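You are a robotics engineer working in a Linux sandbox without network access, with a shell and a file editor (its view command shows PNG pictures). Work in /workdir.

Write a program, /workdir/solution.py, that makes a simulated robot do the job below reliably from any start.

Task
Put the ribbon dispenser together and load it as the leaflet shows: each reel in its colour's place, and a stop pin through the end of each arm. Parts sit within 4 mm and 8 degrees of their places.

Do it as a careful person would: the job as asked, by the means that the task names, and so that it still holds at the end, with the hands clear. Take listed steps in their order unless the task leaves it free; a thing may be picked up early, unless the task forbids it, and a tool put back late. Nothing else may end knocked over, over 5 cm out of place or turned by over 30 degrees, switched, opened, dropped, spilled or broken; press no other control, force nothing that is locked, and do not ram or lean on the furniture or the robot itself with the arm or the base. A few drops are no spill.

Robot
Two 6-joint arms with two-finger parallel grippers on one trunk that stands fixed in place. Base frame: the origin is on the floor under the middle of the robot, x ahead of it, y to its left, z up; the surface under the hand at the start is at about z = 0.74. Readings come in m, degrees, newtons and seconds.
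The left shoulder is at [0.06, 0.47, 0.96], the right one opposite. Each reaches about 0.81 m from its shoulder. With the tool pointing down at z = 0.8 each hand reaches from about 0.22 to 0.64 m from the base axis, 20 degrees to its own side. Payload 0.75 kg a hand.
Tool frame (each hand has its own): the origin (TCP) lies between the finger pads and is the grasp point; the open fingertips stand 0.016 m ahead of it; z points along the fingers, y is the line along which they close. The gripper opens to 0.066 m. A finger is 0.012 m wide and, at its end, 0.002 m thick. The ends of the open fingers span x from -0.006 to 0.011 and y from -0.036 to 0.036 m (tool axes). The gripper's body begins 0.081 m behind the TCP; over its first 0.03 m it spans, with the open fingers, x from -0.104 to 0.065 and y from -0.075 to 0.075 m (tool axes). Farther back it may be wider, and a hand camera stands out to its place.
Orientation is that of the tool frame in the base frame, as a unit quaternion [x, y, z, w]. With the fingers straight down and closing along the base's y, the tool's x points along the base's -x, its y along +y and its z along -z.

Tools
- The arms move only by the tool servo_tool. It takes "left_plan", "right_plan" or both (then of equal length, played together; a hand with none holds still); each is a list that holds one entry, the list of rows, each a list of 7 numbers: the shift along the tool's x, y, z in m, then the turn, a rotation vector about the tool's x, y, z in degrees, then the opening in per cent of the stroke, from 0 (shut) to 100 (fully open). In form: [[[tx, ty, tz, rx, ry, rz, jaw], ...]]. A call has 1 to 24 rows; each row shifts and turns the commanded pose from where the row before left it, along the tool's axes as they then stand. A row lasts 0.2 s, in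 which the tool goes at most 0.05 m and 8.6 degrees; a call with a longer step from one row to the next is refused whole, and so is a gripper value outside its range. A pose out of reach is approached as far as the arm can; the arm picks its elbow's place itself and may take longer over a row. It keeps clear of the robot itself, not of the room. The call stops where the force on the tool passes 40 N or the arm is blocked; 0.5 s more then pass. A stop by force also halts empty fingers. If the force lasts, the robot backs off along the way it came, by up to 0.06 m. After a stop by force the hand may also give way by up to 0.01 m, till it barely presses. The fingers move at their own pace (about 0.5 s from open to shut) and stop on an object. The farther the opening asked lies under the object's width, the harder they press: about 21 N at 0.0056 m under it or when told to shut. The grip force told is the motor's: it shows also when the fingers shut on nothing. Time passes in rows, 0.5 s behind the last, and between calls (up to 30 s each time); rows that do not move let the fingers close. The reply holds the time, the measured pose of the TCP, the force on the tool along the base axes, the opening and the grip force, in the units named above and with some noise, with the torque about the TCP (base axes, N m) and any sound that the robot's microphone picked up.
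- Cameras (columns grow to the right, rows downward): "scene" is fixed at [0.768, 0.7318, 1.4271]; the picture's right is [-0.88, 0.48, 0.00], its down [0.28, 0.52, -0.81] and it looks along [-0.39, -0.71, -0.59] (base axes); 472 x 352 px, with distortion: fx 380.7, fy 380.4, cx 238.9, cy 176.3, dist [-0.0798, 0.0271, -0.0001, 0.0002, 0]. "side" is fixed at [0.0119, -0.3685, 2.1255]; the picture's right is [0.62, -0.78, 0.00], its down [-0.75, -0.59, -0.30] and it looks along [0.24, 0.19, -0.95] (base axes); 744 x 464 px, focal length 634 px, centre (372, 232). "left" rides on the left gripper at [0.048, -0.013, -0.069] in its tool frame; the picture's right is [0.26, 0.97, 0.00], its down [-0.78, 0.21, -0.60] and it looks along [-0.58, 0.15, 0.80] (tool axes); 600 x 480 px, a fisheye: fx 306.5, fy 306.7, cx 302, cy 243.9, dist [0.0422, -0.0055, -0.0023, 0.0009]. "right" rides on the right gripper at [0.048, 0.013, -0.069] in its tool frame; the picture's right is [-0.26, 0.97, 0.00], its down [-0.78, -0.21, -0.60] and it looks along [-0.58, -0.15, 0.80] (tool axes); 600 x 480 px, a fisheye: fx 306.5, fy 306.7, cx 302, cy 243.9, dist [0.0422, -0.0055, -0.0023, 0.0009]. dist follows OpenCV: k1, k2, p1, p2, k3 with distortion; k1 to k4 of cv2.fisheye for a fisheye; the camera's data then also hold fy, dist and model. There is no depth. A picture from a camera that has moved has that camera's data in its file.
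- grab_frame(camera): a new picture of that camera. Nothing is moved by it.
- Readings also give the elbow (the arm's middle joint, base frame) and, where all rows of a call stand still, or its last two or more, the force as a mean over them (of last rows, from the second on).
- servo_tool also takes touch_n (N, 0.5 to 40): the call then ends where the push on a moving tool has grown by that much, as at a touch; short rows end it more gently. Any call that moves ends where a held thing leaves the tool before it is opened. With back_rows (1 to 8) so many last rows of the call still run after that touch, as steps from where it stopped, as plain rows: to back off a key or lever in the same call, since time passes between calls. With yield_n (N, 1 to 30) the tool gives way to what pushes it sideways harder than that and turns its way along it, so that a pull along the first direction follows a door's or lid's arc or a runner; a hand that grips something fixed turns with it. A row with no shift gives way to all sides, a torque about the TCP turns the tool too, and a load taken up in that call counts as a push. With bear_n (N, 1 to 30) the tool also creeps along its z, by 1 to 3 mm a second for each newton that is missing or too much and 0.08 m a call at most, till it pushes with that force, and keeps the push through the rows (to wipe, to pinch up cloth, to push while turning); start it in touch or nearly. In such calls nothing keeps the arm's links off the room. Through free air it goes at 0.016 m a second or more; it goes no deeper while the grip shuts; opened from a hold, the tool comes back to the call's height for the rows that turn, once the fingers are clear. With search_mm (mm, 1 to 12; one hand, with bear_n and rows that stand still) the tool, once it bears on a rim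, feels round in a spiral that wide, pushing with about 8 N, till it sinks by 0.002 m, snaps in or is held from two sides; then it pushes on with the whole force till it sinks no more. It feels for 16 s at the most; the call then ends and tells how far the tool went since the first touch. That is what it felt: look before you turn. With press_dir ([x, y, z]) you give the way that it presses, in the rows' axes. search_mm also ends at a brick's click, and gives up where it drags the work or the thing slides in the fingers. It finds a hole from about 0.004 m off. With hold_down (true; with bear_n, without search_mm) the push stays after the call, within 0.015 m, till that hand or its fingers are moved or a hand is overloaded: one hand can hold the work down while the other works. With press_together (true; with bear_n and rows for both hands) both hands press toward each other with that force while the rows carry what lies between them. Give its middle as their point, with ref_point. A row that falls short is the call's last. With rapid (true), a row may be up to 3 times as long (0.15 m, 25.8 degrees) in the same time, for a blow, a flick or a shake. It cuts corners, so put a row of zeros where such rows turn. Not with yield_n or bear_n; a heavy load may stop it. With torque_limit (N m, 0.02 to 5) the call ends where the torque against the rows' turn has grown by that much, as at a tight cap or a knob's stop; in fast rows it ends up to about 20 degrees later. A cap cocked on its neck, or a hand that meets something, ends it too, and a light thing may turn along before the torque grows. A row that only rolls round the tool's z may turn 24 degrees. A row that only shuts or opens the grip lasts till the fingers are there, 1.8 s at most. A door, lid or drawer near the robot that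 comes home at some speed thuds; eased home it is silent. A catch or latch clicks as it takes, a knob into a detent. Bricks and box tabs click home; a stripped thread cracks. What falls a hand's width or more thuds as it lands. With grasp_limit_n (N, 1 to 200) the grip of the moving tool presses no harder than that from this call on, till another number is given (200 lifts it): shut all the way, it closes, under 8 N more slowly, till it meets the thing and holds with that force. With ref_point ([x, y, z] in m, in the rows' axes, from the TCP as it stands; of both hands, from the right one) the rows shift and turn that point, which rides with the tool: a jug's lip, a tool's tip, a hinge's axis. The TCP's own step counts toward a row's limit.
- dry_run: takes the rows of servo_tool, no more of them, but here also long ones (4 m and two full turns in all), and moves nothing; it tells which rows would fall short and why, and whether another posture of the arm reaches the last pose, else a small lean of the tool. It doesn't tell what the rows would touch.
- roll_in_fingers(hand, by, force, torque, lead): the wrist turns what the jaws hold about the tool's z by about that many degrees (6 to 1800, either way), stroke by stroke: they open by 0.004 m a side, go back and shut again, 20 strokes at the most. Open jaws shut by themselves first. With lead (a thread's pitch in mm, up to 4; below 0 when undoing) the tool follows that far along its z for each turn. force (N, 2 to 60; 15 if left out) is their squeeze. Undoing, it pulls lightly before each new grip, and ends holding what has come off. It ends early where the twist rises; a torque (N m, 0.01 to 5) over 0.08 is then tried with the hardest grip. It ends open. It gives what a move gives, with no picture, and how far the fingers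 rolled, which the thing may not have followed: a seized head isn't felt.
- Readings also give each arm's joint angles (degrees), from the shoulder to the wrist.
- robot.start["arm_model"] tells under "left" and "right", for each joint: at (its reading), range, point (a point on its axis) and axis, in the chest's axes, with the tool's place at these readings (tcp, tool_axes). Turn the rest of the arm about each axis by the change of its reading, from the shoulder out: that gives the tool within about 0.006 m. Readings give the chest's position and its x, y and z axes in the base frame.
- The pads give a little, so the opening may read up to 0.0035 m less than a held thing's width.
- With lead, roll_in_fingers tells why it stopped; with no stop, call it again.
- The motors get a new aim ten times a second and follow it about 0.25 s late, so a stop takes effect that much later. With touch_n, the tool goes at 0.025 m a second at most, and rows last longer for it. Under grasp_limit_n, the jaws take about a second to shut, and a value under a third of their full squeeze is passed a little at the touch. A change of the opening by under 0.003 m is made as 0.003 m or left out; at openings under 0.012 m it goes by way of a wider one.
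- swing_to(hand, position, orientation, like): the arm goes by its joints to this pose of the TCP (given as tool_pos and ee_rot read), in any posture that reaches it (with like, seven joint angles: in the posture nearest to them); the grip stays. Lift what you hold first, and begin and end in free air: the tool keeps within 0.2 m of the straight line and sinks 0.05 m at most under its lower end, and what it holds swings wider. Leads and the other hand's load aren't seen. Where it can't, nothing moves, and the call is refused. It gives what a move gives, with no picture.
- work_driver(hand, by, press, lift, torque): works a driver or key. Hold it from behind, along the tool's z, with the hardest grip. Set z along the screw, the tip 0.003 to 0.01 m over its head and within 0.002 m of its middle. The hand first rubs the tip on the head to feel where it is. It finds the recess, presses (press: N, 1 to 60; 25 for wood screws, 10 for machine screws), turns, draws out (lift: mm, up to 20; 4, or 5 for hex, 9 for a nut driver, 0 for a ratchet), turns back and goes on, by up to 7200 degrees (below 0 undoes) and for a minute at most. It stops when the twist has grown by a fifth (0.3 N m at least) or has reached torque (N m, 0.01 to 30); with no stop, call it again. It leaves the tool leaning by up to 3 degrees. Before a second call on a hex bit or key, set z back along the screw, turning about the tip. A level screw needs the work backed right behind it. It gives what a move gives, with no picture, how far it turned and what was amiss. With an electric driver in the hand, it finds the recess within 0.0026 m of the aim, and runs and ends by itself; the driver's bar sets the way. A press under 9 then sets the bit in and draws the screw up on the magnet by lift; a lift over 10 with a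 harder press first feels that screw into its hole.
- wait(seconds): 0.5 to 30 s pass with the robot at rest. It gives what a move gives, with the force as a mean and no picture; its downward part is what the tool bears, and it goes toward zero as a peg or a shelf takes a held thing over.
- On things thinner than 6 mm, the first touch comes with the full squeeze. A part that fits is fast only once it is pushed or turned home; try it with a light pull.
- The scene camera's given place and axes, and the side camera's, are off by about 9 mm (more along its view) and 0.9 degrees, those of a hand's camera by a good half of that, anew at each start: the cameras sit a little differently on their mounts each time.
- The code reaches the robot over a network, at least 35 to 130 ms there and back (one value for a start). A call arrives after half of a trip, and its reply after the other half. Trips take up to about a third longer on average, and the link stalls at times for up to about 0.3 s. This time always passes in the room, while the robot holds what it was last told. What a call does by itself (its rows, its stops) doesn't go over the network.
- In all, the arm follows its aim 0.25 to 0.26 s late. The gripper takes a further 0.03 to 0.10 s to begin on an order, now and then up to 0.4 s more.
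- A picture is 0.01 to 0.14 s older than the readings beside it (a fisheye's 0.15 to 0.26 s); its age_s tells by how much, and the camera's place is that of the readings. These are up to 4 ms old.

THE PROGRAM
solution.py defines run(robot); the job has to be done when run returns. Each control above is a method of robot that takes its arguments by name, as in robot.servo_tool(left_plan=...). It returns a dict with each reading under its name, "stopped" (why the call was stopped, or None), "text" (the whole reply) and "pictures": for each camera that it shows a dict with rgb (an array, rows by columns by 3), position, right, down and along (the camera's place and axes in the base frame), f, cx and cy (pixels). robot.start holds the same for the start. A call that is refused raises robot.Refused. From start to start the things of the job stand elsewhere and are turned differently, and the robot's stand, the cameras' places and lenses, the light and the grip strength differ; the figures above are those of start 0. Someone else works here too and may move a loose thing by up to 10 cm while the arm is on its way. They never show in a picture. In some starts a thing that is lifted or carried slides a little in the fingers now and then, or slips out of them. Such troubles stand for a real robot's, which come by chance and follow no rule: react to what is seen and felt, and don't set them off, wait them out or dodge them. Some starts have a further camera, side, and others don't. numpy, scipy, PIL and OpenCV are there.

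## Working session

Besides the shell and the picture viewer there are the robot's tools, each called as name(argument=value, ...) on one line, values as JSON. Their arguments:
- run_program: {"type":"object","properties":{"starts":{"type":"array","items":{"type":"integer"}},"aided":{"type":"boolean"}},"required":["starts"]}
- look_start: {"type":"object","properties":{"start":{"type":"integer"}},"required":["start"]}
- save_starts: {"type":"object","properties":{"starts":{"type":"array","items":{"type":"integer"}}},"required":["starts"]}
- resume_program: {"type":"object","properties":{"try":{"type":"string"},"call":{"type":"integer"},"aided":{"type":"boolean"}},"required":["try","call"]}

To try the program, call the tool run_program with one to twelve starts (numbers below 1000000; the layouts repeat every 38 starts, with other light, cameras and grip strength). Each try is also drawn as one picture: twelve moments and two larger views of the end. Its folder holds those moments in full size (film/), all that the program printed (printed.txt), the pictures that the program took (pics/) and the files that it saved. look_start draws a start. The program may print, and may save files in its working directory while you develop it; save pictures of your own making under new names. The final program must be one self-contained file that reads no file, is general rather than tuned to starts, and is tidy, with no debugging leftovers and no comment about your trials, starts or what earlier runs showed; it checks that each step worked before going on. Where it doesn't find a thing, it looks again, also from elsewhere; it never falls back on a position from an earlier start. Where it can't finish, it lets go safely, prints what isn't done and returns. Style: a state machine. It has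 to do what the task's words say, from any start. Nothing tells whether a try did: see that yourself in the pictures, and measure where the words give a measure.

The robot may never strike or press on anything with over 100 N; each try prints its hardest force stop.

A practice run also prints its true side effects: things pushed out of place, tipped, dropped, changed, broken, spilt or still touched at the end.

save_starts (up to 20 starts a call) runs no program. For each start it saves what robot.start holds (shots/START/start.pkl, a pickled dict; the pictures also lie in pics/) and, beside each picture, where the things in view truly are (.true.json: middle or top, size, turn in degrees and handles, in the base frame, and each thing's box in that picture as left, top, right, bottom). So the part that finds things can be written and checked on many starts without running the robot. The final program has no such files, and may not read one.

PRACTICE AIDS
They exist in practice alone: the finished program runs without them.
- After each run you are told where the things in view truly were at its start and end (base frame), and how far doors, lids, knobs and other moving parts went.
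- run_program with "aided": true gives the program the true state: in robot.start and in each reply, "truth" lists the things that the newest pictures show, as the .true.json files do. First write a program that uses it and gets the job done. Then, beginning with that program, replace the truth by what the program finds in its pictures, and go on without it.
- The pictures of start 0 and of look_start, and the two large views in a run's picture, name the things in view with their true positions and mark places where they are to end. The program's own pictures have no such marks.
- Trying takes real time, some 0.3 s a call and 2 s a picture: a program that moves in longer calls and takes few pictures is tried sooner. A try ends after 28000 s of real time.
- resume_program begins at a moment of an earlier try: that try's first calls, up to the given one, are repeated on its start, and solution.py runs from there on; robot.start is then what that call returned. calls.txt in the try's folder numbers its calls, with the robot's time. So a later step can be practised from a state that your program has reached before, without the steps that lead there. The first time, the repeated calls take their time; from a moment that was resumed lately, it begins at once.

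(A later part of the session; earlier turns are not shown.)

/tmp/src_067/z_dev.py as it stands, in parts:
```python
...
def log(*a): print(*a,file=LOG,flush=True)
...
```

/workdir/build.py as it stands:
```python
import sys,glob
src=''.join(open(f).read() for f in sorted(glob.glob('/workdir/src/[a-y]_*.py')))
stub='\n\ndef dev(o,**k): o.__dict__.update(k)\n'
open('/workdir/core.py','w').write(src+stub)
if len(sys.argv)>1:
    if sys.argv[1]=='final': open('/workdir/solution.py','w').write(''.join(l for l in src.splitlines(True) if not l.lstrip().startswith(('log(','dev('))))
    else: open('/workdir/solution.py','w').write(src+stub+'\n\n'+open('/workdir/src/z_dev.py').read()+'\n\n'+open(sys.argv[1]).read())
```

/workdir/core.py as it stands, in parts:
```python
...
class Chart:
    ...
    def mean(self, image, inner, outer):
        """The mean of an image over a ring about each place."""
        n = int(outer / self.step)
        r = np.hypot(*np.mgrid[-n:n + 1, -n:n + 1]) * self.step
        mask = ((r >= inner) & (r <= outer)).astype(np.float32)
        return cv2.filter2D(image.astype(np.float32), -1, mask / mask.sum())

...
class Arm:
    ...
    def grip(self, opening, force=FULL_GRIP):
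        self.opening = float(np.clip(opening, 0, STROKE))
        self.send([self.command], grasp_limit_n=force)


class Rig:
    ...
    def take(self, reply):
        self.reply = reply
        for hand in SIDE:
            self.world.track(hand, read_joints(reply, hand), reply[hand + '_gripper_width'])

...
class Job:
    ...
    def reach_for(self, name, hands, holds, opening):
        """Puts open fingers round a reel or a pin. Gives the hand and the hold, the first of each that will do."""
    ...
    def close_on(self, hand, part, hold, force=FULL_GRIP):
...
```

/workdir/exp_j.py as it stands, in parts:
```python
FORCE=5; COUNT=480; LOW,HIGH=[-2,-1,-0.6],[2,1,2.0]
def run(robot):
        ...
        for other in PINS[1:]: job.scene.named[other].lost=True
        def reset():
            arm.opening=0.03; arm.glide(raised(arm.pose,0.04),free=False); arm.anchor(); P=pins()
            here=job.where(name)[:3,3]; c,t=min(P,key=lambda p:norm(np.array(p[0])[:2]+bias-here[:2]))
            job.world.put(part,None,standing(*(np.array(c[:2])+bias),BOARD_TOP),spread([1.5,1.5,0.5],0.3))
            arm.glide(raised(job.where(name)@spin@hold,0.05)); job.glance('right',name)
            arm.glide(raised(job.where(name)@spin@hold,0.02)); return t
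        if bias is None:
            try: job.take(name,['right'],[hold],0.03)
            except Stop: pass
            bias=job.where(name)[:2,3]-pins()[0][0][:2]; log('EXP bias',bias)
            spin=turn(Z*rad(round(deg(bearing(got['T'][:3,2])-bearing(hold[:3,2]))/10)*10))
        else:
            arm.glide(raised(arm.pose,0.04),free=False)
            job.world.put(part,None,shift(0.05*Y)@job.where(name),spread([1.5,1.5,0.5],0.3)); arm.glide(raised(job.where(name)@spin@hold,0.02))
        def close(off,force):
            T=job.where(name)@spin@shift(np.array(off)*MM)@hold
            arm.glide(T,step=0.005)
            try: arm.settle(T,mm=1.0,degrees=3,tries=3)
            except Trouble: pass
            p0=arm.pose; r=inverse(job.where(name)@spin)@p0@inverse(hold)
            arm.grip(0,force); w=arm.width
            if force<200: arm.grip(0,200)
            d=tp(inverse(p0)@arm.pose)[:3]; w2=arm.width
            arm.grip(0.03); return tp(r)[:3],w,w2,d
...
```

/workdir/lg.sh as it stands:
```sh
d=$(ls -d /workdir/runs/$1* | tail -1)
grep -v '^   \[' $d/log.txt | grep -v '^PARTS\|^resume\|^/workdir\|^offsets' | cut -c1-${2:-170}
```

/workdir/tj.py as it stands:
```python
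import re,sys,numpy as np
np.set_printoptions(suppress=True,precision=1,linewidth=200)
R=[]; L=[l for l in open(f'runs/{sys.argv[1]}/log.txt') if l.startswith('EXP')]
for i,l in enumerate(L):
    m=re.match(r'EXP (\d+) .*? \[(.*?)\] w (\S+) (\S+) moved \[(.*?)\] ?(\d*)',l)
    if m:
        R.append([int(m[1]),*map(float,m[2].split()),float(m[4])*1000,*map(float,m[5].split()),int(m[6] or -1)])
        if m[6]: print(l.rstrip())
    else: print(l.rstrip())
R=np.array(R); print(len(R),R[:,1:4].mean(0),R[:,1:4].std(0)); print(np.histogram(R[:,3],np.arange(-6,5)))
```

run_program(starts=[2023,2024,2025,2026,2027,2028,2029,2030,2031,2032,2033,2034])

```text
start 2023: the program ran to its end; ended at 1311 s after 825 calls; force stops 0; side effects: none; picture: runs/077_start2023/film.png
truly, at the start (base frame, m): dispenser foot middle [0.439, 0.035, 0.754], turned 161.0 degrees; dispenser upright middle [0.489, 0.306, 0.81], turned -87.0 degrees; ribbon reel middle [0.375, 0.386, 0.77], turned -87.0 degrees; ribbon reel middle [0.307, -0.421, 0.77], turned -90.0 degrees; ribbon reel middle [0.325, 0.295, 0.77], turned 160.0 degrees; ribbon reel middle [0.391, -0.421, 0.77], turned -90.0 degrees; ribbon reel middle [0.299, 0.211, 0.77], turned -87.0 degrees; ribbon reel middle [0.307, -0.249, 0.77], turned -90.0 degrees; ribbon reel middle [0.291, 0.383, 0.77], turned -87.0 degrees; ribbon reel middle [0.383, 0.215, 0.77], turned -87.0 degrees; ribbon reel middle [0.355, -0.334, 0.77], turned -55.0 degrees; ribbon reel middle [0.391, -0.249, 0.77], turned -90.0 degrees; stop pin middle [0.53, -0.26, 0.761], turned -90.0 degrees; stop pin middle [0.53, -0.31, 0.761], turned -90.0 degrees; stop pin middle [0.53, -0.36, 0.761], turned -90.0 degrees; stop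 pin middle [0.53, -0.41, 0.761], turned -90.0 degrees
truly, at the end (base frame, m): dispenser foot middle [0.353, 0.004, 0.754], turned 90.0 degrees; dispenser upright middle [0.353, 0.004, 0.814], turned -90.0 degrees; ribbon reel middle [0.303, 0.025, 0.81], turned -180.0 degrees; ribbon reel middle [0.303, 0.05, 0.81], turned 0.0 degrees; ribbon reel middle [0.303, 0.075, 0.81], turned -180.0 degrees; ribbon reel middle [0.303, -0.018, 0.81], turned 0.0 degrees; ribbon reel middle [0.303, -0.043, 0.81], turned 1.0 degrees; ribbon reel middle [0.304, -0.069, 0.81], turned 1.0 degrees; ribbon reel middle [0.403, 0.026, 0.855], turned -180.0 degrees; ribbon reel middle [0.403, 0.051, 0.855], turned -180.0 degrees; ribbon reel middle [0.403, -0.017, 0.855], turned 0.0 degrees; ribbon reel middle [0.403, -0.042, 0.855], turned -180.0 degrees; stop pin middle [0.302, 0.097, 0.819], turned -59.0 degrees; stop pin middle [0.403, 0.072, 0.864], turned -57.0 degrees; reel and pin board middle [0.426, -0.335, 0.749], turned -90.0 degrees; reel board middle [0.413, 0.302, 0.749], turned -87.0 degrees
In the state take_reel: the brown does not show where it should be.
In the state take_reel: the brown is out of reach.
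undone: []

start 2024: the program ran to its end; ended at 1266 s after 832 calls; force stops 0; side effects: none; picture: runs/077_start2024/film.png
truly, at the start (base frame, m): dispenser foot middle [0.496, -0.036, 0.754], turned -97.0 degrees; dispenser upright middle [0.671, 0.246, 0.806], turned -152.0 degrees; ribbon reel middle [0.461, 0.367, 0.77], turned -92.0 degrees; ribbon reel middle [0.362, -0.427, 0.77], turned -88.0 degrees; ribbon reel middle [0.377, 0.268, 0.77], turned 81.0 degrees; ribbon reel middle [0.446, -0.424, 0.77], turned -88.0 degrees; ribbon reel middle [0.371, 0.199, 0.77], turned -92.0 degrees; ribbon reel middle [0.355, -0.255, 0.77], turned -88.0 degrees; ribbon reel middle [0.377, 0.37, 0.77], turned -92.0 degrees; ribbon reel middle [0.455, 0.195, 0.771], turned -92.0 degrees; ribbon reel middle [0.358, -0.341, 0.77], turned -88.0 degrees; ribbon reel middle [0.439, -0.252, 0.77], turned -88.0 degrees; stop pin middle [0.58, -0.308, 0.761], turned -88.0 degrees; stop pin middle [0.582, -0.358, 0.761], turned -88.0 degrees; stop pin middle [0.584, -0.407, 0.761], turned -88.0 degrees; reel and pin board middle [0.476, -0.337, 0.749], turned -88.0 degrees
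truly, at the end (base frame, m): dispenser foot middle [0.416, -0.018, 0.754], turned -93.0 degrees; dispenser upright middle [0.416, -0.018, 0.814], turned -93.0 degrees; ribbon reel middle [0.367, 0.006, 0.81], turned 177.0 degrees; ribbon reel middle [0.369, 0.031, 0.81], turned 176.0 degrees; ribbon reel middle [0.37, 0.056, 0.81], turned -3.0 degrees; ribbon reel middle [0.365, -0.037, 0.81], turned -3.0 degrees; ribbon reel middle [0.363, -0.062, 0.81], turned 177.0 degrees; ribbon reel middle [0.362, -0.087, 0.81], turned -3.0 degrees; ribbon reel middle [0.467, 0.001, 0.855], turned 177.0 degrees; ribbon reel middle [0.468, 0.026, 0.855], turned 177.0 degrees; ribbon reel middle [0.464, -0.042, 0.855], turned -3.0 degrees; ribbon reel middle [0.463, -0.068, 0.855], turned -3.0 degrees; stop pin middle [0.469, 0.047, 0.864], turned 22.0 degrees; stop pin middle [0.371, 0.078, 0.819], turned 29.0 degrees; reel and pin board middle [0.475, -0.338, 0.749], turned -88.0 degrees; reel board middle [0.492, 0.28, 0.749], turned -92.0 degrees
undone: []

start 2025: the program ran to its end; ended at 1257 s after 794 calls; force stops 0; side effects: none; picture: runs/077_start2025/film.png
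truly, at the start (base frame, m): dispenser foot middle [0.468, 0.046, 0.754], turned -8.0 degrees; dispenser upright middle [0.498, 0.348, 0.81], turned -89.0 degrees; ribbon reel middle [0.387, 0.432, 0.77], turned -89.0 degrees; ribbon reel middle [0.307, -0.371, 0.77], turned -90.0 degrees; ribbon reel middle [0.263, 0.34, 0.767], turned -51.0 degrees; ribbon reel middle [0.391, -0.371, 0.77], turned -90.0 degrees; ribbon reel middle [0.305, 0.259, 0.77], turned -89.0 degrees; ribbon reel middle [0.307, -0.199, 0.77], turned -90.0 degrees; ribbon reel middle [0.303, 0.431, 0.77], turned -89.0 degrees; ribbon reel middle [0.389, 0.26, 0.77], turned -89.0 degrees; ribbon reel middle [0.419, -0.286, 0.77], turned 101.0 degrees; ribbon reel middle [0.391, -0.199, 0.77], turned -90.0 degrees; stop pin middle [0.53, -0.21, 0.761], turned -90.0 degrees; stop pin middle [0.53, -0.26, 0.761], turned -90.0 degrees; stop pin middle [0.53, -0.31, 0.761], turned -90.0 degrees; stop pin middle [0.53, -0.36, 0.761], turned -90.0 degrees
truly, at the end (base frame, m): dispenser foot middle [0.356, 0.003, 0.754], turned -88.0 degrees; dispenser upright middle [0.356, 0.003, 0.814], turned -88.0 degrees; ribbon reel middle [0.305, 0.023, 0.81], turned -178.0 degrees; ribbon reel middle [0.304, 0.048, 0.81], turned 2.0 degrees; ribbon reel middle [0.304, 0.073, 0.81], turned -178.0 degrees; ribbon reel middle [0.307, -0.021, 0.81], turned 2.0 degrees; ribbon reel middle [0.308, -0.046, 0.81], turned -178.0 degrees; ribbon reel middle [0.308, -0.071, 0.81], turned 2.0 degrees; ribbon reel middle [0.405, 0.026, 0.855], turned -178.0 degrees; ribbon reel middle [0.404, 0.051, 0.855], turned -178.0 degrees; ribbon reel middle [0.407, -0.017, 0.855], turned -178.0 degrees; ribbon reel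 middle [0.408, -0.042, 0.855], turned 2.0 degrees; stop pin middle [0.303, 0.094, 0.819], turned 12.0 degrees; stop pin middle [0.403, 0.072, 0.864], turned -59.0 degrees; reel board middle [0.422, 0.347, 0.749], turned -89.0 degrees; reel and pin board middle [0.425, -0.285, 0.749], turned -90.0 degrees
undone: []

start 2026: the program ran to its end; ended at 1125 s after 754 calls; force stops 0; side effects: none; picture: runs/077_start2026/film.png
truly, at the start (base frame, m): dispenser foot middle [0.508, -0.1, 0.754], turned -59.0 degrees; dispenser upright middle [0.542, 0.247, 0.81], turned -89.0 degrees; ribbon reel middle [0.43, 0.331, 0.77], turned -89.0 degrees; ribbon reel middle [0.348, -0.462, 0.77], turned -92.0 degrees; ribbon reel middle [0.322, 0.256, 0.77], turned 105.0 degrees; ribbon reel middle [0.432, -0.466, 0.771], turned -92.0 degrees; ribbon reel middle [0.35, 0.157, 0.77], turned -89.0 degrees; ribbon reel middle [0.356, -0.291, 0.77], turned -92.0 degrees; ribbon reel middle [0.346, 0.329, 0.77], turned -89.0 degrees; ribbon reel middle [0.434, 0.159, 0.77], turned -89.0 degrees; ribbon reel middle [0.38, -0.378, 0.77], turned 109.0 degrees; ribbon reel middle [0.44, -0.294, 0.77], turned -92.0 degrees; stop pin middle [0.578, -0.311, 0.761], turned -92.0 degrees; stop pin middle [0.576, -0.361, 0.761], turned -92.0 degrees; stop pin middle [0.574, -0.411, 0.761], turned -92.0 degrees; stop pin middle [0.572, -0.461, 0.761], turned -92.0 degrees
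truly, at the end (base frame, m): dispenser foot middle [0.401, -0.012, 0.754], turned -86.0 degrees; dispenser upright middle [0.401, -0.013, 0.814], turned -86.0 degrees; ribbon reel middle [0.35, 0.005, 0.81], turned -176.0 degrees; ribbon reel middle [0.348, 0.03, 0.81], turned -176.0 degrees; ribbon reel middle [0.346, 0.055, 0.81], turned 4.0 degrees; ribbon reel middle [0.353, -0.038, 0.81], turned 4.0 degrees; ribbon reel middle [0.355, -0.063, 0.81], turned -176.0 degrees; ribbon reel middle [0.357, -0.088, 0.81], turned 5.0 degrees; ribbon reel middle [0.449, 0.013, 0.855], turned -176.0 degrees; ribbon reel middle [0.448, 0.038, 0.855], turned -176.0 degrees; ribbon reel middle [0.453, -0.03, 0.855], turned -176.0 degrees; ribbon reel middle [0.455, -0.055, 0.855], turned 4.0 degrees; stop pin middle [0.358, -0.109, 0.819], turned 12.0 degrees; stop pin middle [0.345, 0.077, 0.819], turned -45.0 degrees; stop pin middle [0.446, 0.059, 0.864], turned -51.0 degrees; stop pin middle [0.457, -0.076, 0.864], turned -38.0 degrees
undone: []

start 2027: the program ran to its end; ended at 1194 s after 745 calls; force stops 0; side effects: none; picture: runs/077_start2027/film.png
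truly, at the start (base frame, m): dispenser foot middle [0.471, 0.068, 0.754], turned -69.0 degrees; dispenser upright middle [0.496, 0.372, 0.81], turned -91.0 degrees; ribbon reel middle [0.387, 0.46, 0.77], turned -91.0 degrees; ribbon reel middle [0.323, -0.396, 0.77], turned -82.0 degrees; ribbon reel middle [0.302, 0.375, 0.77], turned -91.0 degrees; ribbon reel middle [0.406, -0.385, 0.771], turned -82.0 degrees; ribbon reel middle [0.3, 0.289, 0.77], turned -91.0 degrees; ribbon reel middle [0.299, -0.226, 0.77], turned -82.0 degrees; ribbon reel middle [0.303, 0.461, 0.77], turned -91.0 degrees; ribbon reel middle [0.384, 0.288, 0.77], turned -91.0 degrees; ribbon reel middle [0.46, -0.302, 0.77], turned -94.0 degrees; ribbon reel middle [0.383, -0.214, 0.77], turned -82.0 degrees; stop pin middle [0.522, -0.206, 0.761], turned -82.0 degrees; stop pin middle [0.529, -0.256, 0.761], turned -82.0 degrees; stop pin middle [0.536, -0.305, 0.761], turned -82.0 degrees; stop pin middle [0.542, -0.355, 0.761], turned -82.0 degrees
truly, at the end (base frame, m): dispenser foot middle [0.343, 0.004, 0.754], turned -89.0 degrees; dispenser upright middle [0.343, 0.004, 0.814], turned -89.0 degrees; ribbon reel middle [0.293, 0.025, 0.81], turned -179.0 degrees; ribbon reel middle [0.293, 0.05, 0.81], turned 1.0 degrees; ribbon reel middle [0.292, 0.075, 0.81], turned -179.0 degrees; ribbon reel middle [0.294, -0.018, 0.81], turned 1.0 degrees; ribbon reel middle [0.294, -0.044, 0.81], turned 1.0 degrees; ribbon reel middle [0.294, -0.069, 0.81], turned 2.0 degrees; ribbon reel middle [0.393, 0.027, 0.855], turned -179.0 degrees; ribbon reel middle [0.393, 0.052, 0.855], turned -179.0 degrees; ribbon reel middle [0.394, -0.017, 0.855], turned -179.0 degrees; ribbon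 reel middle [0.394, -0.042, 0.855], turned 1.0 degrees; stop pin middle [0.392, 0.072, 0.864], turned -58.0 degrees; stop pin middle [0.295, -0.09, 0.819], turned 10.0 degrees; stop pin middle [0.292, 0.096, 0.819], turned -50.0 degrees; reel board middle [0.42, 0.373, 0.749], turned -91.0 degrees
In the state place_foot: the foot does not show where it should be.
undone: []

start 2028: the program ran to its end; ended at 1153 s after 733 calls; force stops 0; side effects: none; picture: runs/077_start2028/film.png
truly, at the start (base frame, m): dispenser foot middle [0.482, 0.059, 0.754], turned -162.0 degrees; dispenser upright middle [0.507, 0.321, 0.81], turned -91.0 degrees; ribbon reel middle [0.398, 0.409, 0.77], turned -91.0 degrees; ribbon reel middle [0.316, -0.434, 0.77], turned -86.0 degrees; ribbon reel middle [0.346, 0.326, 0.77], turned -101.0 degrees; ribbon reel middle [0.399, -0.428, 0.77], turned -86.0 degrees; ribbon reel middle [0.311, 0.239, 0.77], turned -91.0 degrees; ribbon reel middle [0.304, -0.262, 0.77], turned -86.0 degrees; ribbon reel middle [0.314, 0.411, 0.77], turned -91.0 degrees; ribbon reel middle [0.395, 0.237, 0.77], turned -91.0 degrees; ribbon reel middle [0.45, -0.339, 0.77], turned 40.0 degrees; ribbon reel middle [0.387, -0.256, 0.77], turned -86.0 degrees; stop pin middle [0.527, -0.257, 0.761], turned -86.0 degrees; stop pin middle [0.53, -0.307, 0.761], turned -86.0 degrees; stop pin middle [0.534, -0.357, 0.761], turned -86.0 degrees; stop pin middle [0.537, -0.407, 0.761], turned -86.0 degrees
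truly, at the end (base frame, m): dispenser foot middle [0.345, -0.001, 0.754], turned -92.0 degrees; dispenser upright middle [0.346, -0.001, 0.814], turned -92.0 degrees; ribbon reel middle [0.296, 0.022, 0.81], turned 178.0 degrees; ribbon reel middle [0.297, 0.047, 0.81], turned -1.0 degrees; ribbon reel middle [0.298, 0.072, 0.81], turned 178.0 degrees; ribbon reel middle [0.295, -0.021, 0.81], turned -2.0 degrees; ribbon reel middle [0.294, -0.046, 0.81], turned 179.0 degrees; ribbon reel middle [0.294, -0.071, 0.81], turned -1.0 degrees; ribbon reel middle [0.396, 0.019, 0.855], turned 178.0 degrees; ribbon reel middle [0.397, 0.044, 0.855], turned 178.0 degrees; ribbon reel middle [0.395, -0.024, 0.855], turned -2.0 degrees; ribbon reel middle [0.395, -0.049, 0.855], turned -2.0 degrees; stop pin middle [0.293, -0.093, 0.819], turned -58.0 degrees; stop pin middle [0.393, -0.07, 0.864], turned -59.0 degrees; stop pin middle [0.298, 0.093, 0.819], turned -59.0 degrees; stop pin middle [0.398, 0.065, 0.864], turned -48.0 degrees
In the state take_reel: the purple does not show where it should be.
undone: []

start 2029: the program ran to its end; ended at 1128 s after 724 calls; force stops 0; side effects: none; picture: runs/077_start2029/film.png
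truly, at the start (base frame, m): dispenser foot middle [0.447, -0.042, 0.754], turned 134.0 degrees; dispenser upright middle [0.608, 0.298, 0.806], turned 70.0 degrees; ribbon reel middle [0.391, 0.371, 0.77], turned -90.0 degrees; ribbon reel middle [0.294, -0.408, 0.77], turned -92.0 degrees; ribbon reel middle [0.297, 0.285, 0.77], turned 147.0 degrees; ribbon reel middle [0.378, -0.411, 0.77], turned -92.0 degrees; ribbon reel middle [0.307, 0.199, 0.77], turned -90.0 degrees; ribbon reel middle [0.3, -0.236, 0.77], turned -92.0 degrees; ribbon reel middle [0.307, 0.371, 0.77], turned -90.0 degrees; ribbon reel middle [0.391, 0.199, 0.77], turned -90.0 degrees; ribbon reel middle [0.297, -0.322, 0.77], turned -92.0 degrees; ribbon reel middle [0.384, -0.239, 0.77], turned -92.0 degrees; stop pin middle [0.523, -0.255, 0.761], turned -92.0 degrees; stop pin middle [0.521, -0.305, 0.761], turned -92.0 degrees; stop pin middle [0.519, -0.355, 0.761], turned -92.0 degrees; stop pin middle [0.517, -0.405, 0.761], turned -92.0 degrees
truly, at the end (base frame, m): dispenser foot middle [0.351, 0.004, 0.754], turned 91.0 degrees; dispenser upright middle [0.351, 0.004, 0.814], turned -89.0 degrees; ribbon reel middle [0.301, 0.025, 0.81], turned -179.0 degrees; ribbon reel middle [0.301, 0.05, 0.81], turned 1.0 degrees; ribbon reel middle [0.3, 0.075, 0.81], turned -179.0 degrees; ribbon reel middle [0.302, -0.019, 0.81], turned 1.0 degrees; ribbon reel middle [0.302, -0.044, 0.81], turned -179.0 degrees; ribbon reel middle [0.302, -0.069, 0.81], turned 1.0 degrees; ribbon reel middle [0.401, 0.026, 0.855], turned -179.0 degrees; ribbon reel middle [0.4, 0.051, 0.855], turned -179.0 degrees; ribbon reel middle [0.401, -0.017, 0.855], turned 1.0 degrees; ribbon reel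 middle [0.402, -0.043, 0.855], turned 1.0 degrees; stop pin middle [0.299, 0.096, 0.819], turned 9.0 degrees; stop pin middle [0.402, -0.063, 0.864], turned 20.0 degrees; stop pin middle [0.4, 0.072, 0.864], turned 33.0 degrees; stop pin middle [0.302, -0.09, 0.819], turned 41.0 degrees
undone: []

start 2030: the program ran to its end; ended at 1214 s after 769 calls; force stops 0; side effects: none; picture: runs/077_start2030/film.png
truly, at the start (base frame, m): dispenser foot middle [0.484, 0.075, 0.754], turned -180.0 degrees; dispenser upright middle [0.589, 0.272, 0.806], turned -11.0 degrees; ribbon reel middle [0.405, 0.432, 0.77], turned -97.0 degrees; ribbon reel middle [0.311, -0.358, 0.77], turned -92.0 degrees; ribbon reel middle [0.31, 0.358, 0.77], turned -97.0 degrees; ribbon reel middle [0.395, -0.361, 0.771], turned -92.0 degrees; ribbon reel middle [0.299, 0.272, 0.77], turned -97.0 degrees; ribbon reel middle [0.317, -0.187, 0.77], turned -92.0 degrees; ribbon reel middle [0.321, 0.443, 0.77], turned -97.0 degrees; ribbon reel middle [0.383, 0.262, 0.77], turned -97.0 degrees; ribbon reel middle [0.362, -0.276, 0.77], turned 0.0 degrees; ribbon reel middle [0.401, -0.189, 0.77], turned -92.0 degrees; stop pin middle [0.54, -0.205, 0.761], turned -92.0 degrees; stop pin middle [0.538, -0.255, 0.761], turned -92.0 degrees; stop pin middle [0.536, -0.305, 0.761], turned -92.0 degrees; reel and pin board middle [0.432, -0.277, 0.749], turned -92.0 degrees
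truly, at the end (base frame, m): dispenser foot middle [0.344, -0.002, 0.754], turned -92.0 degrees; dispenser upright middle [0.344, -0.002, 0.814], turned -92.0 degrees; ribbon reel middle [0.295, 0.022, 0.81], turned 178.0 degrees; ribbon reel middle [0.296, 0.047, 0.81], turned -2.0 degrees; ribbon reel middle [0.297, 0.072, 0.81], turned 178.0 degrees; ribbon reel middle [0.294, -0.021, 0.81], turned -2.0 degrees; ribbon reel middle [0.292, -0.047, 0.81], turned 179.0 degrees; ribbon reel middle [0.291, -0.072, 0.81], turned -1.0 degrees; ribbon reel middle [0.395, 0.018, 0.855], turned 178.0 degrees; ribbon reel middle [0.396, 0.043, 0.855], turned 178.0 degrees; ribbon reel middle [0.393, -0.026, 0.855], turned -2.0 degrees; ribbon reel middle [0.392, -0.051, 0.855], turned -2.0 degrees; stop pin middle [0.398, 0.064, 0.864], turned 6.0 degrees; stop pin middle [0.298, 0.093, 0.819], turned -10.0 degrees; reel board middle [0.427, 0.343, 0.749], turned -97.0 degrees; reel and pin board middle [0.431, -0.278, 0.749], turned -93.0 degrees
In the state take_reel: the purple does not show where it should be.
undone: []

start 2031: the program ran to its end; ended at 1229 s after 771 calls; force stops 0; side effects: none; picture: runs/077_start2031/film.png
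truly, at the start (base frame, m): dispenser foot middle [0.459, 0.013, 0.754], turned -166.0 degrees; dispenser upright middle [0.594, 0.26, 0.806], turned 172.0 degrees; ribbon reel middle [0.382, 0.424, 0.77], turned -89.0 degrees; ribbon reel middle [0.295, -0.362, 0.77], turned -90.0 degrees; ribbon reel middle [0.3, 0.336, 0.77], turned -89.0 degrees; ribbon reel middle [0.379, -0.363, 0.771], turned -90.0 degrees; ribbon reel middle [0.302, 0.25, 0.77], turned -89.0 degrees; ribbon reel middle [0.296, -0.19, 0.77], turned -90.0 degrees; ribbon reel middle [0.298, 0.422, 0.77], turned -89.0 degrees; ribbon reel middle [0.386, 0.252, 0.77], turned -89.0 degrees; ribbon reel middle [0.319, -0.274, 0.77], turned 50.0 degrees; ribbon reel middle [0.38, -0.191, 0.77], turned -90.0 degrees; stop pin middle [0.519, -0.202, 0.761], turned -90.0 degrees; stop pin middle [0.519, -0.252, 0.761], turned -90.0 degrees; stop pin middle [0.519, -0.302, 0.761], turned -90.0 degrees; stop pin middle [0.518, -0.352, 0.761], turned -90.0 degrees
truly, at the end (base frame, m): dispenser foot middle [0.348, -0.001, 0.754], turned -92.0 degrees; dispenser upright middle [0.348, -0.001, 0.814], turned -92.0 degrees; ribbon reel middle [0.299, 0.023, 0.81], turned 178.0 degrees; ribbon reel middle [0.3, 0.048, 0.81], turned -2.0 degrees; ribbon reel middle [0.301, 0.073, 0.81], turned 178.0 degrees; ribbon reel middle [0.298, -0.02, 0.81], turned -2.0 degrees; ribbon reel middle [0.296, -0.046, 0.81], turned -2.0 degrees; ribbon reel middle [0.295, -0.071, 0.81], turned -2.0 degrees; ribbon reel middle [0.399, 0.019, 0.855], turned 178.0 degrees; ribbon reel middle [0.4, 0.044, 0.855], turned 178.0 degrees; ribbon reel middle [0.397, -0.025, 0.855], turned 178.0 degrees; ribbon reel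 middle [0.396, -0.05, 0.855], turned -2.0 degrees; stop pin middle [0.4, 0.065, 0.864], turned -2.0 degrees; stop pin middle [0.302, 0.094, 0.819], turned 9.0 degrees; stop pin middle [0.395, -0.07, 0.864], turned 19.0 degrees; stop pin middle [0.295, -0.092, 0.819], turned -53.0 degrees
undone: []

start 2032: the program ran to its end; ended at 1174 s after 756 calls; force stops 0; side effects: none; picture: runs/077_start2032/film.png
truly, at the start (base frame, m): dispenser foot middle [0.444, 0.004, 0.754], turned 179.0 degrees; dispenser upright middle [0.499, 0.348, 0.81], turned -86.0 degrees; ribbon reel middle [0.382, 0.425, 0.77], turned -86.0 degrees; ribbon reel middle [0.299, -0.362, 0.77], turned -92.0 degrees; ribbon reel middle [0.291, 0.331, 0.77], turned 30.0 degrees; ribbon reel middle [0.383, -0.365, 0.77], turned -92.0 degrees; ribbon reel middle [0.312, 0.247, 0.77], turned -86.0 degrees; ribbon reel middle [0.306, -0.19, 0.77], turned -92.0 degrees; ribbon reel middle [0.299, 0.418, 0.77], turned -86.0 degrees; ribbon reel middle [0.396, 0.253, 0.77], turned -86.0 degrees; ribbon reel middle [0.46, -0.298, 0.77], turned 72.0 degrees; ribbon reel middle [0.39, -0.193, 0.77], turned -92.0 degrees; stop pin middle [0.529, -0.21, 0.761], turned -92.0 degrees; stop pin middle [0.527, -0.26, 0.761], turned -92.0 degrees; stop pin middle [0.525, -0.31, 0.761], turned -92.0 degrees; stop pin middle [0.523, -0.36, 0.761], turned -92.0 degrees
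truly, at the end (base frame, m): dispenser foot middle [0.357, 0.006, 0.754], turned 94.0 degrees; dispenser upright middle [0.357, 0.006, 0.814], turned -86.0 degrees; ribbon reel middle [0.306, 0.024, 0.81], turned -176.0 degrees; ribbon reel middle [0.304, 0.049, 0.81], turned 4.0 degrees; ribbon reel middle [0.302, 0.074, 0.81], turned 4.0 degrees; ribbon reel middle [0.309, -0.019, 0.81], turned 4.0 degrees; ribbon reel middle [0.31, -0.044, 0.81], turned -176.0 degrees; ribbon reel middle [0.312, -0.069, 0.81], turned 4.0 degrees; ribbon reel middle [0.405, 0.031, 0.855], turned -176.0 degrees; ribbon reel middle [0.404, 0.056, 0.855], turned -176.0 degrees; ribbon reel middle [0.408, -0.012, 0.855], turned -176.0 degrees; ribbon reel middle [0.41, -0.037, 0.855], turned 4.0 degrees; stop pin middle [0.3, 0.096, 0.819], turned -69.0 degrees; stop pin middle [0.314, -0.091, 0.819], turned -69.0 degrees; stop pin middle [0.402, 0.077, 0.864], turned -68.0 degrees; stop pin middle [0.411, -0.058, 0.864], turned 32.0 degrees
In the state take_reel: the teal does not show where it should be.
undone: []

start 2033: the program ran to its end; ended at 1221 s after 765 calls; force stops 0; side effects: none; picture: runs/077_start2033/film.png
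truly, at the start (base frame, m): dispenser foot middle [0.445, -0.008, 0.754], turned -171.0 degrees; dispenser upright middle [0.63, 0.278, 0.806], turned 106.0 degrees; ribbon reel middle [0.415, 0.376, 0.77], turned -91.0 degrees; ribbon reel middle [0.298, -0.401, 0.77], turned -92.0 degrees; ribbon reel middle [0.298, 0.279, 0.77], turned -14.0 degrees; ribbon reel middle [0.382, -0.404, 0.77], turned -92.0 degrees; ribbon reel middle [0.327, 0.206, 0.77], turned -91.0 degrees; ribbon reel middle [0.305, -0.229, 0.77], turned -92.0 degrees; ribbon reel middle [0.331, 0.378, 0.77], turned -91.0 degrees; ribbon reel middle [0.411, 0.204, 0.77], turned -91.0 degrees; ribbon reel middle [0.301, -0.315, 0.77], turned -92.0 degrees; ribbon reel middle [0.389, -0.232, 0.77], turned -92.0 degrees; stop pin middle [0.527, -0.249, 0.761], turned -92.0 degrees; stop pin middle [0.525, -0.299, 0.761], turned -92.0 degrees; stop pin middle [0.523, -0.349, 0.761], turned -92.0 degrees; stop pin middle [0.521, -0.398, 0.761], turned -92.0 degrees
truly, at the end (base frame, m): dispenser foot middle [0.361, 0.002, 0.754], turned -93.0 degrees; dispenser upright middle [0.361, 0.002, 0.814], turned -93.0 degrees; ribbon reel middle [0.312, 0.026, 0.81], turned 177.0 degrees; ribbon reel middle [0.313, 0.051, 0.81], turned -3.0 degrees; ribbon reel middle [0.315, 0.076, 0.81], turned -3.0 degrees; ribbon reel middle [0.31, -0.017, 0.81], turned -3.0 degrees; ribbon reel middle [0.308, -0.043, 0.81], turned -3.0 degrees; ribbon reel middle [0.307, -0.068, 0.81], turned -2.0 degrees; ribbon reel middle [0.412, 0.02, 0.855], turned 177.0 degrees; ribbon reel middle [0.413, 0.045, 0.855], turned 177.0 degrees; ribbon reel middle [0.41, -0.023, 0.855], turned -3.0 degrees; ribbon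 reel middle [0.408, -0.048, 0.855], turned -3.0 degrees; stop pin middle [0.306, -0.089, 0.819], turned -65.0 degrees; stop pin middle [0.407, -0.069, 0.864], turned -65.0 degrees; stop pin middle [0.316, 0.098, 0.819], turned -66.0 degrees; reel and pin board middle [0.419, -0.32, 0.749], turned -92.0 degrees
In the state seat_upright: the tenon does not show.
In the state take_reel: the brown does not show where it should be.
undone: []

start 2034: the program ran to its end; ended at 1218 s after 781 calls; force stops 0; side effects: none; picture: runs/077_start2034/film.png
truly, at the start (base frame, m): dispenser foot middle [0.628, 0.1, 0.754], turned -3.0 degrees; dispenser upright middle [0.591, 0.366, 0.81], turned -83.0 degrees; ribbon reel middle [0.471, 0.439, 0.77], turned -83.0 degrees; ribbon reel middle [0.407, -0.371, 0.77], turned -90.0 degrees; ribbon reel middle [0.377, 0.327, 0.77], turned 106.0 degrees; ribbon reel middle [0.491, -0.371, 0.77], turned -90.0 degrees; ribbon reel middle [0.408, 0.258, 0.77], turned -83.0 degrees; ribbon reel middle [0.407, -0.199, 0.77], turned -90.0 degrees; ribbon reel middle [0.388, 0.429, 0.77], turned -83.0 degrees; ribbon reel middle [0.491, 0.268, 0.77], turned -83.0 degrees; ribbon reel middle [0.407, -0.285, 0.77], turned -90.0 degrees; ribbon reel middle [0.491, -0.199, 0.77], turned -90.0 degrees; stop pin middle [0.63, -0.21, 0.761], turned -90.0 degrees; stop pin middle [0.63, -0.26, 0.761], turned -90.0 degrees; stop pin middle [0.63, -0.31, 0.761], turned -90.0 degrees; stop pin middle [0.63, -0.36, 0.761], turned -90.0 degrees
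truly, at the end (base frame, m): dispenser foot middle [0.455, -0.019, 0.754], turned 86.0 degrees; dispenser upright middle [0.455, -0.019, 0.814], turned -94.0 degrees; ribbon reel middle [0.407, 0.006, 0.81], turned 176.0 degrees; ribbon reel middle [0.408, 0.031, 0.81], turned -4.0 degrees; ribbon reel middle [0.41, 0.056, 0.81], turned -4.0 degrees; ribbon reel middle [0.403, -0.037, 0.81], turned -4.0 degrees; ribbon reel middle [0.402, -0.063, 0.81], turned 177.0 degrees; ribbon reel middle [0.4, -0.088, 0.81], turned -3.0 degrees; ribbon reel middle [0.507, -0.002, 0.855], turned 176.0 degrees; ribbon reel middle [0.508, 0.023, 0.855], turned 176.0 degrees; ribbon reel middle [0.503, -0.044, 0.855], turned 176.0 degrees; ribbon reel middle [0.502, -0.069, 0.855], turned -4.0 degrees; stop pin middle [0.51, 0.045, 0.864], turned 5.0 degrees; stop pin middle [0.412, 0.077, 0.819], turned -33.0 degrees; stop pin middle [0.399, -0.109, 0.819], turned -25.0 degrees; stop pin middle [0.5, -0.09, 0.864], turned -13.0 degrees
In the state take_reel: the teal does not show where it should be.
In the state fit_pin: out of reach for the right arm.
In the state fit_pin: out of reach for the right arm.
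In the state fit_pin: out of reach for the right arm.
In the state fit_pin: out of reach for the right arm.
undone: []
```

```bash
cd /workdir; python3 - <<'E'
import re,glob,numpy as np
np.set_printoptions(suppress=True,precision=2,linewidth=200)
for run in ('063','067','077'):
    R=[]
    for f in sorted(glob.glob(f'runs/{run}_*/log.txt')):
        for l in open(f):
            m=re.match(r'in hand (\w+) pin .*?\[(.*?)\]',l)
            if m: R.append([float(x) for x in m[2].split()])
    R=np.array(R); print(run,len(R),R.mean(0),R.std(0),np.abs(R).max(0))
E
python3 t40.py 077; ./lg.sh 077_start2034 | grep -n -A45 "STATE take_pin 12" | cut -c1-170 | head -120
```

```text
063 48 [-0.37 -0.23  1.34  0.14  0.07  0.  ] [0.61 0.14 0.72 0.49 0.58 0.  ] [1.56 0.54 2.61 1.48 1.39 0.  ]
067 44 [-0.31 -0.25  1.2   0.09 -0.09  0.  ] [0.62 0.13 0.58 0.39 0.76 0.  ] [1.84 0.54 2.34 1.3  1.42 0.  ]
077 49 [-0.1  -0.3   1.91  0.05 -0.68  0.  ] [0.96 0.15 0.95 0.57 1.28 0.  ] [2.72 0.65 3.92 1.49 4.67 0.  ]
310:STATE take_pin 12 at call 665, t=1045.1, cpu=82
311-  view 663 r foot:0.95/12/0 upright:0.70/16/3 purple:0.97/21/3 teal:0.81/5/1
312-  view 669 r third pin:0.91/16/7 fourth pin:0.79/19/3
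313-in hand third pin [-1.88 -0.33  0.28  0.42 -3.07 -0.  ] 0.011
314-STATE fit_pin 12 at call 677, t=1063.6, cpu=83
315-  view 676 r third pin:0.89/27/3 fourth pin:0.80/19/11
316-  view 682 r third pin:0.82/27/1 foot:1.00/3/1 orange:1.00/6/1 red:0.97/12/2 pink:1.00/5/8 first pin:0.77/9/4
317-  view 684 l foot:1.00/11/7 upright:0.84/17/6 third pin:0.80/20/10 third pin:0.80/20/1 red:0.83/26/3 orange:0.70/9/1 yellow:0.95/6/0 green:1.00/6/2 blue:0.94/6/0 purp
318-  view 687 r third pin:0.67/19/0 third pin:0.77/19/0 third pin:0.74/19/0 foot:0.94/3/1 orange:0.88/7/1 red:1.00/12/0 first pin:0.85/7/1
319-    lined [1.68 0.45 2.33] [0.82 0.09 1.37]
320-  view 689 l foot:0.98/12/1 upright:0.83/16/1 third pin:0.83/20/3 red:0.85/20/1 orange:0.82/6/1 yellow:1.00/6/0
321-  view 692 r third pin:0.93/14/0 foot:0.94/3/1 orange:0.92/8/3 red:0.97/12/2 first pin:0.70/6/0
322-    lined [-1.26  1.29  1.86] [0.1  0.64 1.97]
323-  view 694 l foot:0.98/12/2 upright:0.71/16/1 third pin:0.84/19/1 red:0.83/20/1 orange:0.83/6/1 yellow:0.84/9/0 green:1.00/5/1 blue:0.93/5/0
324-  view 697 r third pin:0.83/20/0 foot:1.00/3/0 orange:0.95/7/2 red:0.97/12/1 first pin:0.79/7/1
325-    lined [-0.02  0.43 -1.51] [-0.01  0.83  1.26]
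326-  view 699 l foot:0.97/12/1 upright:0.82/17/1 third pin:0.82/20/1 red:0.80/20/0 orange:0.82/6/0 yellow:0.82/8/0 green:1.00/5/1 blue:0.93/5/0
327-  view 702 r third pin:0.85/13/0 foot:1.00/3/1 orange:0.80/7/2 red:0.96/11/5 first pin:0.85/5/4
328-tried [-0.16  0.15 -3.23]
329-  view 704 l foot:1.00/12/3 upright:0.79/16/6 third pin:0.91/15/1 red:0.82/19/0 orange:0.80/6/0 yellow:0.75/5/0
330-  view 707 r third pin:0.84/13/0 foot:1.00/3/1 orange:0.79/7/1 red:0.96/11/5
331-sunk [ 0.04  0.22 -6.25] [-0.19 -0.32] -0.53
332-  view 709 l foot:1.00/12/1 upright:0.76/16/3 third pin:0.81/13/0 third pin:0.85/13/0 red:0.84/17/0 orange:0.82/6/0 yellow:0.94/6/0
333-  view 713 r third pin:0.86/12/1 foot:0.94/4/0 orange:1.00/7/1 red:1.00/12/2 pink:0.95/7/3 first pin:0.88/12/1
334-STATE press_pin 12 at call 716, t=1112.1, cpu=87
335-STATE take_pin 13 at call 717, t=1113.1, cpu=87
336-  view 715 l foot:0.97/12/3 upright:0.80/13/1 third pin:0.95/19/2 red:0.94/23/0 orange:0.75/11/1 yellow:0.87/10/0 green:1.00/6/1 blue:0.80/7/0 purple:1.00/5/0
337-  view 722 r fourth pin:0.80/16/9 fourth pin:0.81/19/2
338-in hand fourth pin [-0.29 -0.39  2.79 -0.02  1.56  0.  ] 0.011
339-STATE fit_pin 13 at call 730, t=1138.1, cpu=87
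340-  view 729 r fourth pin:0.78/23/3 fourth pin:0.76/23/2
341-  view 733 r foot:0.90/13/2 upright:0.70/24/5 fourth pin:0.85/23/3 purple:0.81/26/0 second pin:0.87/5/1 brown:0.63/5/1
342-    lined [0.52 0.71 0.1 ] [-0.24  0.62  1.04]
343-  view 736 r foot:0.95/10/0 upright:0.43/15/2 fourth pin:0.72/24/1 fourth pin:0.78/24/1 purple:0.80/17/0 upright:0.43/15/2
344-    lined [-1.68  0.35 -0.36] [-1.33  0.71  0.7 ]
345-  view 739 r foot:0.95/10/0 upright:0.62/16/3 fourth pin:0.77/23/1 fourth pin:0.81/24/1 purple:0.83/19/0
346-    lined [ 0.96  0.12 -0.43] [-1.17  0.7   0.46]
347-  view 742 r foot:0.92/10/2 upright:0.55/15/1 fourth pin:0.83/23/1 purple:0.77/16/0
348-    lined [-0.43 -0.26 -0.69] [-1.31  0.6   0.18]
349-  view 745 r foot:0.96/11/2 upright:0.57/16/1 fourth pin:0.86/23/0 purple:0.82/19/1
350-tried [ 0.6  -0.12 -2.33]
351-  view 748 r foot:0.99/9/0 upright:0.54/15/0 fourth pin:0.76/19/0 fourth pin:0.75/20/0 purple:0.91/15/1 upright:0.51/15/1
352-sunk [ 0.59 -0.19 -7.64] [-0.3  -0.31] 0.28
353-  view 751 r foot:0.99/9/0 upright:0.97/13/1 fourth pin:0.87/15/0 purple:0.93/10/1
354-sunk [  0.47  -0.38 -11.58] [-0.06 -0.25] 0.29
355-  view 754 r foot:0.94/9/0 upright:0.62/11/0 fourth pin:0.97/13/1 purple:1.00/7/0/workdir/t40.py:16: RuntimeWarning: Mean of empty slice.
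  o=np.array([c['o'] for c in v]); print(k,len(v),'mean',o.mean(0),'sd',o.std(0),'min',o.min(0),'max',o.max(0))
numpy/_core/_methods.py:144: RuntimeWarning: invalid value encountered in scalar divide
  ret = ret.dtype.type(ret / rcount)
numpy/_core/_methods.py:222: RuntimeWarning: Degrees of freedom <= 0 for slice
  ret = _var(a, axis=axis, dtype=dtype, out=out, ddof=ddof,
numpy/_core/_methods.py:180: RuntimeWarning: invalid value encountered in divide
  arrmean = um.true_divide(arrmean, div, out=arrmean,
numpy/_core/_methods.py:214: RuntimeWarning: invalid value encountered in scalar divide
  ret = ret.dtype.type(ret / rcount)
Traceback (most recent call last):
  File "/workdir/t40.py", line 16, in <module>
    o=np.array([c['o'] for c in v]); print(k,len(v),'mean',o.mean(0),'sd',o.std(0),'min',o.min(0),'max',o.max(0))
                                                                                         ~~~~~^^^
ValueError: zero-size array to reduction operation minimum which has no identity
```

```bash
cd /workdir && grep -n "in hand.*pin\|TROUBLE\|STATE [a-z_]*pin\|STATE put\|set down\|tried.*\[.*\]$" runs/077_start2034/log.txt | sed -n 1,200p | grep -v "tried \[.* .* .* .* .* .* .*\]XX" | cut -c1-150 | head -60; cat t40.py
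```

```text
129:tried [-1.26 -0.04 -8.06  0.22 -0.23 -0.84]
142:TROUBLE take_reel 1 the teal does not show where it should be
169:tried [ 0.13  0.07 -7.4   0.29 -0.29 -0.34]
187:in hand pink [ 0.1  -0.22  1.54 -1.2  -0.39  0.  ] 0.0525
204:tried [-0.45 -0.49 -6.94  0.42  0.44 -0.09]
240:tried [ 0.1  -0.18 -6.55  0.1   1.22  0.2 ]
248:STATE take_pin 4 at call 270, t=440.7, cpu=41
264:in hand first pin [-2.26  0.06  1.58 -0.35 -4.67 -0.  ] 0.0107
265:STATE fit_pin 4 at call 285, t=463.3, cpu=41
266:TROUBLE fit_pin 4 out of reach for the right arm
267:STATE fit_pin 4 at call 286, t=464.3, cpu=41
268:TROUBLE fit_pin 4 out of reach for the right arm
269:STATE fit_pin 4 at call 287, t=465.4, cpu=41
270:TROUBLE fit_pin 4 out of reach for the right arm
271:STATE fit_pin 4 at call 288, t=466.4, cpu=41
272:TROUBLE fit_pin 4 out of reach for the right arm
273:STATE put_down 4 at call 289, t=467.5, cpu=41
274:set down first pin 75 [ 430. -320.  758.    0.    0.  120.]
283:STATE take_pin 4 at call 298, t=486.0, cpu=45
301:in hand first pin [-0.92 -0.28  0.16 -0.43  1.32  0.  ] 0.011
302:STATE fit_pin 4 at call 314, t=505.2, cpu=47
320:tried [ 0.74  0.35 -4.47]
329:STATE press_pin 4 at call 349, t=548.5, cpu=53
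330:STATE take_pin 5 at call 350, t=549.5, cpu=53
349:in hand second pin [-1.14 -0.4   1.59 -0.26  1.31 -0.  ] 0.011
350:STATE fit_pin 5 at call 367, t=576.9, cpu=54
370:tried [ 0.73 -0.1  -2.19]
380:STATE press_pin 5 at call 399, t=615.5, cpu=58
404:tried [ 1.52 -0.79 -7.67 -0.07  0.23  0.07]
443:tried [ 0.44  1.24 -7.98 -0.19  0.32 -0.18]
500:tried [ 0.01 -1.28 -7.65  0.18 -0.11 -0.4 ]
551:tried [-0.46 -0.03 -8.76  0.45  0.43  0.2 ]
588:tried [-0.43  0.16 -7.23 -0.2  -0.16 -0.36]
620:tried [-0.63  0.02 -6.54  0.41  0.06 -0.14]
628:STATE take_pin 12 at call 665, t=1045.1, cpu=82
638:in hand third pin [-1.88 -0.33  0.28  0.42 -3.07 -0.  ] 0.011
639:STATE fit_pin 12 at call 677, t=1063.6, cpu=83
660:tried [-0.16  0.15 -3.23]
669:STATE press_pin 12 at call 716, t=1112.1, cpu=87
670:STATE take_pin 13 at call 717, t=1113.1, cpu=87
681:in hand fourth pin [-0.29 -0.39  2.79 -0.02  1.56  0.  ] 0.011
682:STATE fit_pin 13 at call 730, t=1138.1, cpu=87
699:tried [ 0.6  -0.12 -2.33]
709:STATE press_pin 13 at call 759, t=1171.5, cpu=90
import sys,glob,re,numpy as np
np.set_printoptions(suppress=True,precision=2,linewidth=200)
R={'L':[],'R':[]}
for run in sys.argv[1:]:
  for f in sorted(glob.glob(f'runs/{run}*/log.txt')):
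    cur=None
    for l in open(f):
        m=re.match(r'in hand (\w+) pin \d \[([^\]]*)\]',l)
        if m:
            cur=dict(run=f.split('/')[1],name=m[1],o=np.array(m[2].split(),float),s=[],t=0,done=False); R['L' if m[1] in('first','third') else 'R'].append(cur)
        elif cur and not cur['done']:
            if l.startswith('sunk'): cur['s'].append(float(re.findall(r'\[([^\]]*)\]',l)[0].split()[2]))
            elif l.startswith('tried'): cur['t']+=1
            elif l.startswith(('STATE press','TROUBLE')): cur['done']=True
for k,v in R.items():
    o=np.array([c['o'] for c in v]); print(k,len(v),'mean',o.mean(0),'sd',o.std(0),'min',o.min(0),'max',o.max(0))
    print(' by x:'); 
    s=sorted(v,key=lambda c:c['o'][0])
    for c in s[:7]+s[-5:]: print('  ',c['run'],c['name'],c['o'][[0,2,4]],c['t'],c['s'])
    print(' shallowest:')
    for c in sorted([c for c in v if c['s']],key=lambda c:-c['s'][-1])[:7]: print('  ',c['run'],c['name'],c['o'][[0,2,4]],c['t'],c['s'])
    print(' tries',np.bincount([c['t'] for c in v]))
```

```bash
cd /workdir && cat >> tj.py <<'E'
print('moved mean',R[:,5:8].mean(0).round(2),'sd',R[:,5:8].std(0).round(2),'p95',np.percentile(np.abs(R[:,5:8]),95,axis=0),'max',np.abs(R[:,5:8]).max(0))
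E
sed -i 's/precision=1/precision=2/' tj.py; python3 tj.py 074_start2017 | tail -1; python3 tj.py 075_start2017 | tail -1
python3 - <<'E'
s=open('/workdir/exp_j.py').read()
s=s.replace('FORCE=5; COUNT=480','FORCE=60; COUNT=480').replace('if force<200: arm.grip(0,200)','if force<20: arm.grip(0,200)').replace("job.take(name,['right'],[hold],0.03)\n            except Stop: pass","job.close_on('right',part,job.reach_for(name,['right'],[hold],0.03)[1])\n            except Stop: pass")
open('/workdir/exp_j.py','w').write(s)
E
python3 build.py exp_j.py && python3 -c "import solution" && echo ok; grep -n "reach_for\|FORCE=" exp_j.py
```

```text
moved mean [-0.08  0.05 -0.04] sd [0.6  0.57 0.57] p95 [1.14 1.02 0.94] max [5.21 4.84 6.83]
moved mean [-0.09  0.04 -0.1 ] sd [1.15 0.7  0.82] p95 [2.48 1.41 1.57] max [3.5  2.21 2.48]
ok
1:FORCE=60; COUNT=480; LOW,HIGH=[-2,-1,-0.6],[2,1,2.0]
22:            try: job.close_on('right',part,job.reach_for(name,['right'],[hold],0.03)[1])
```

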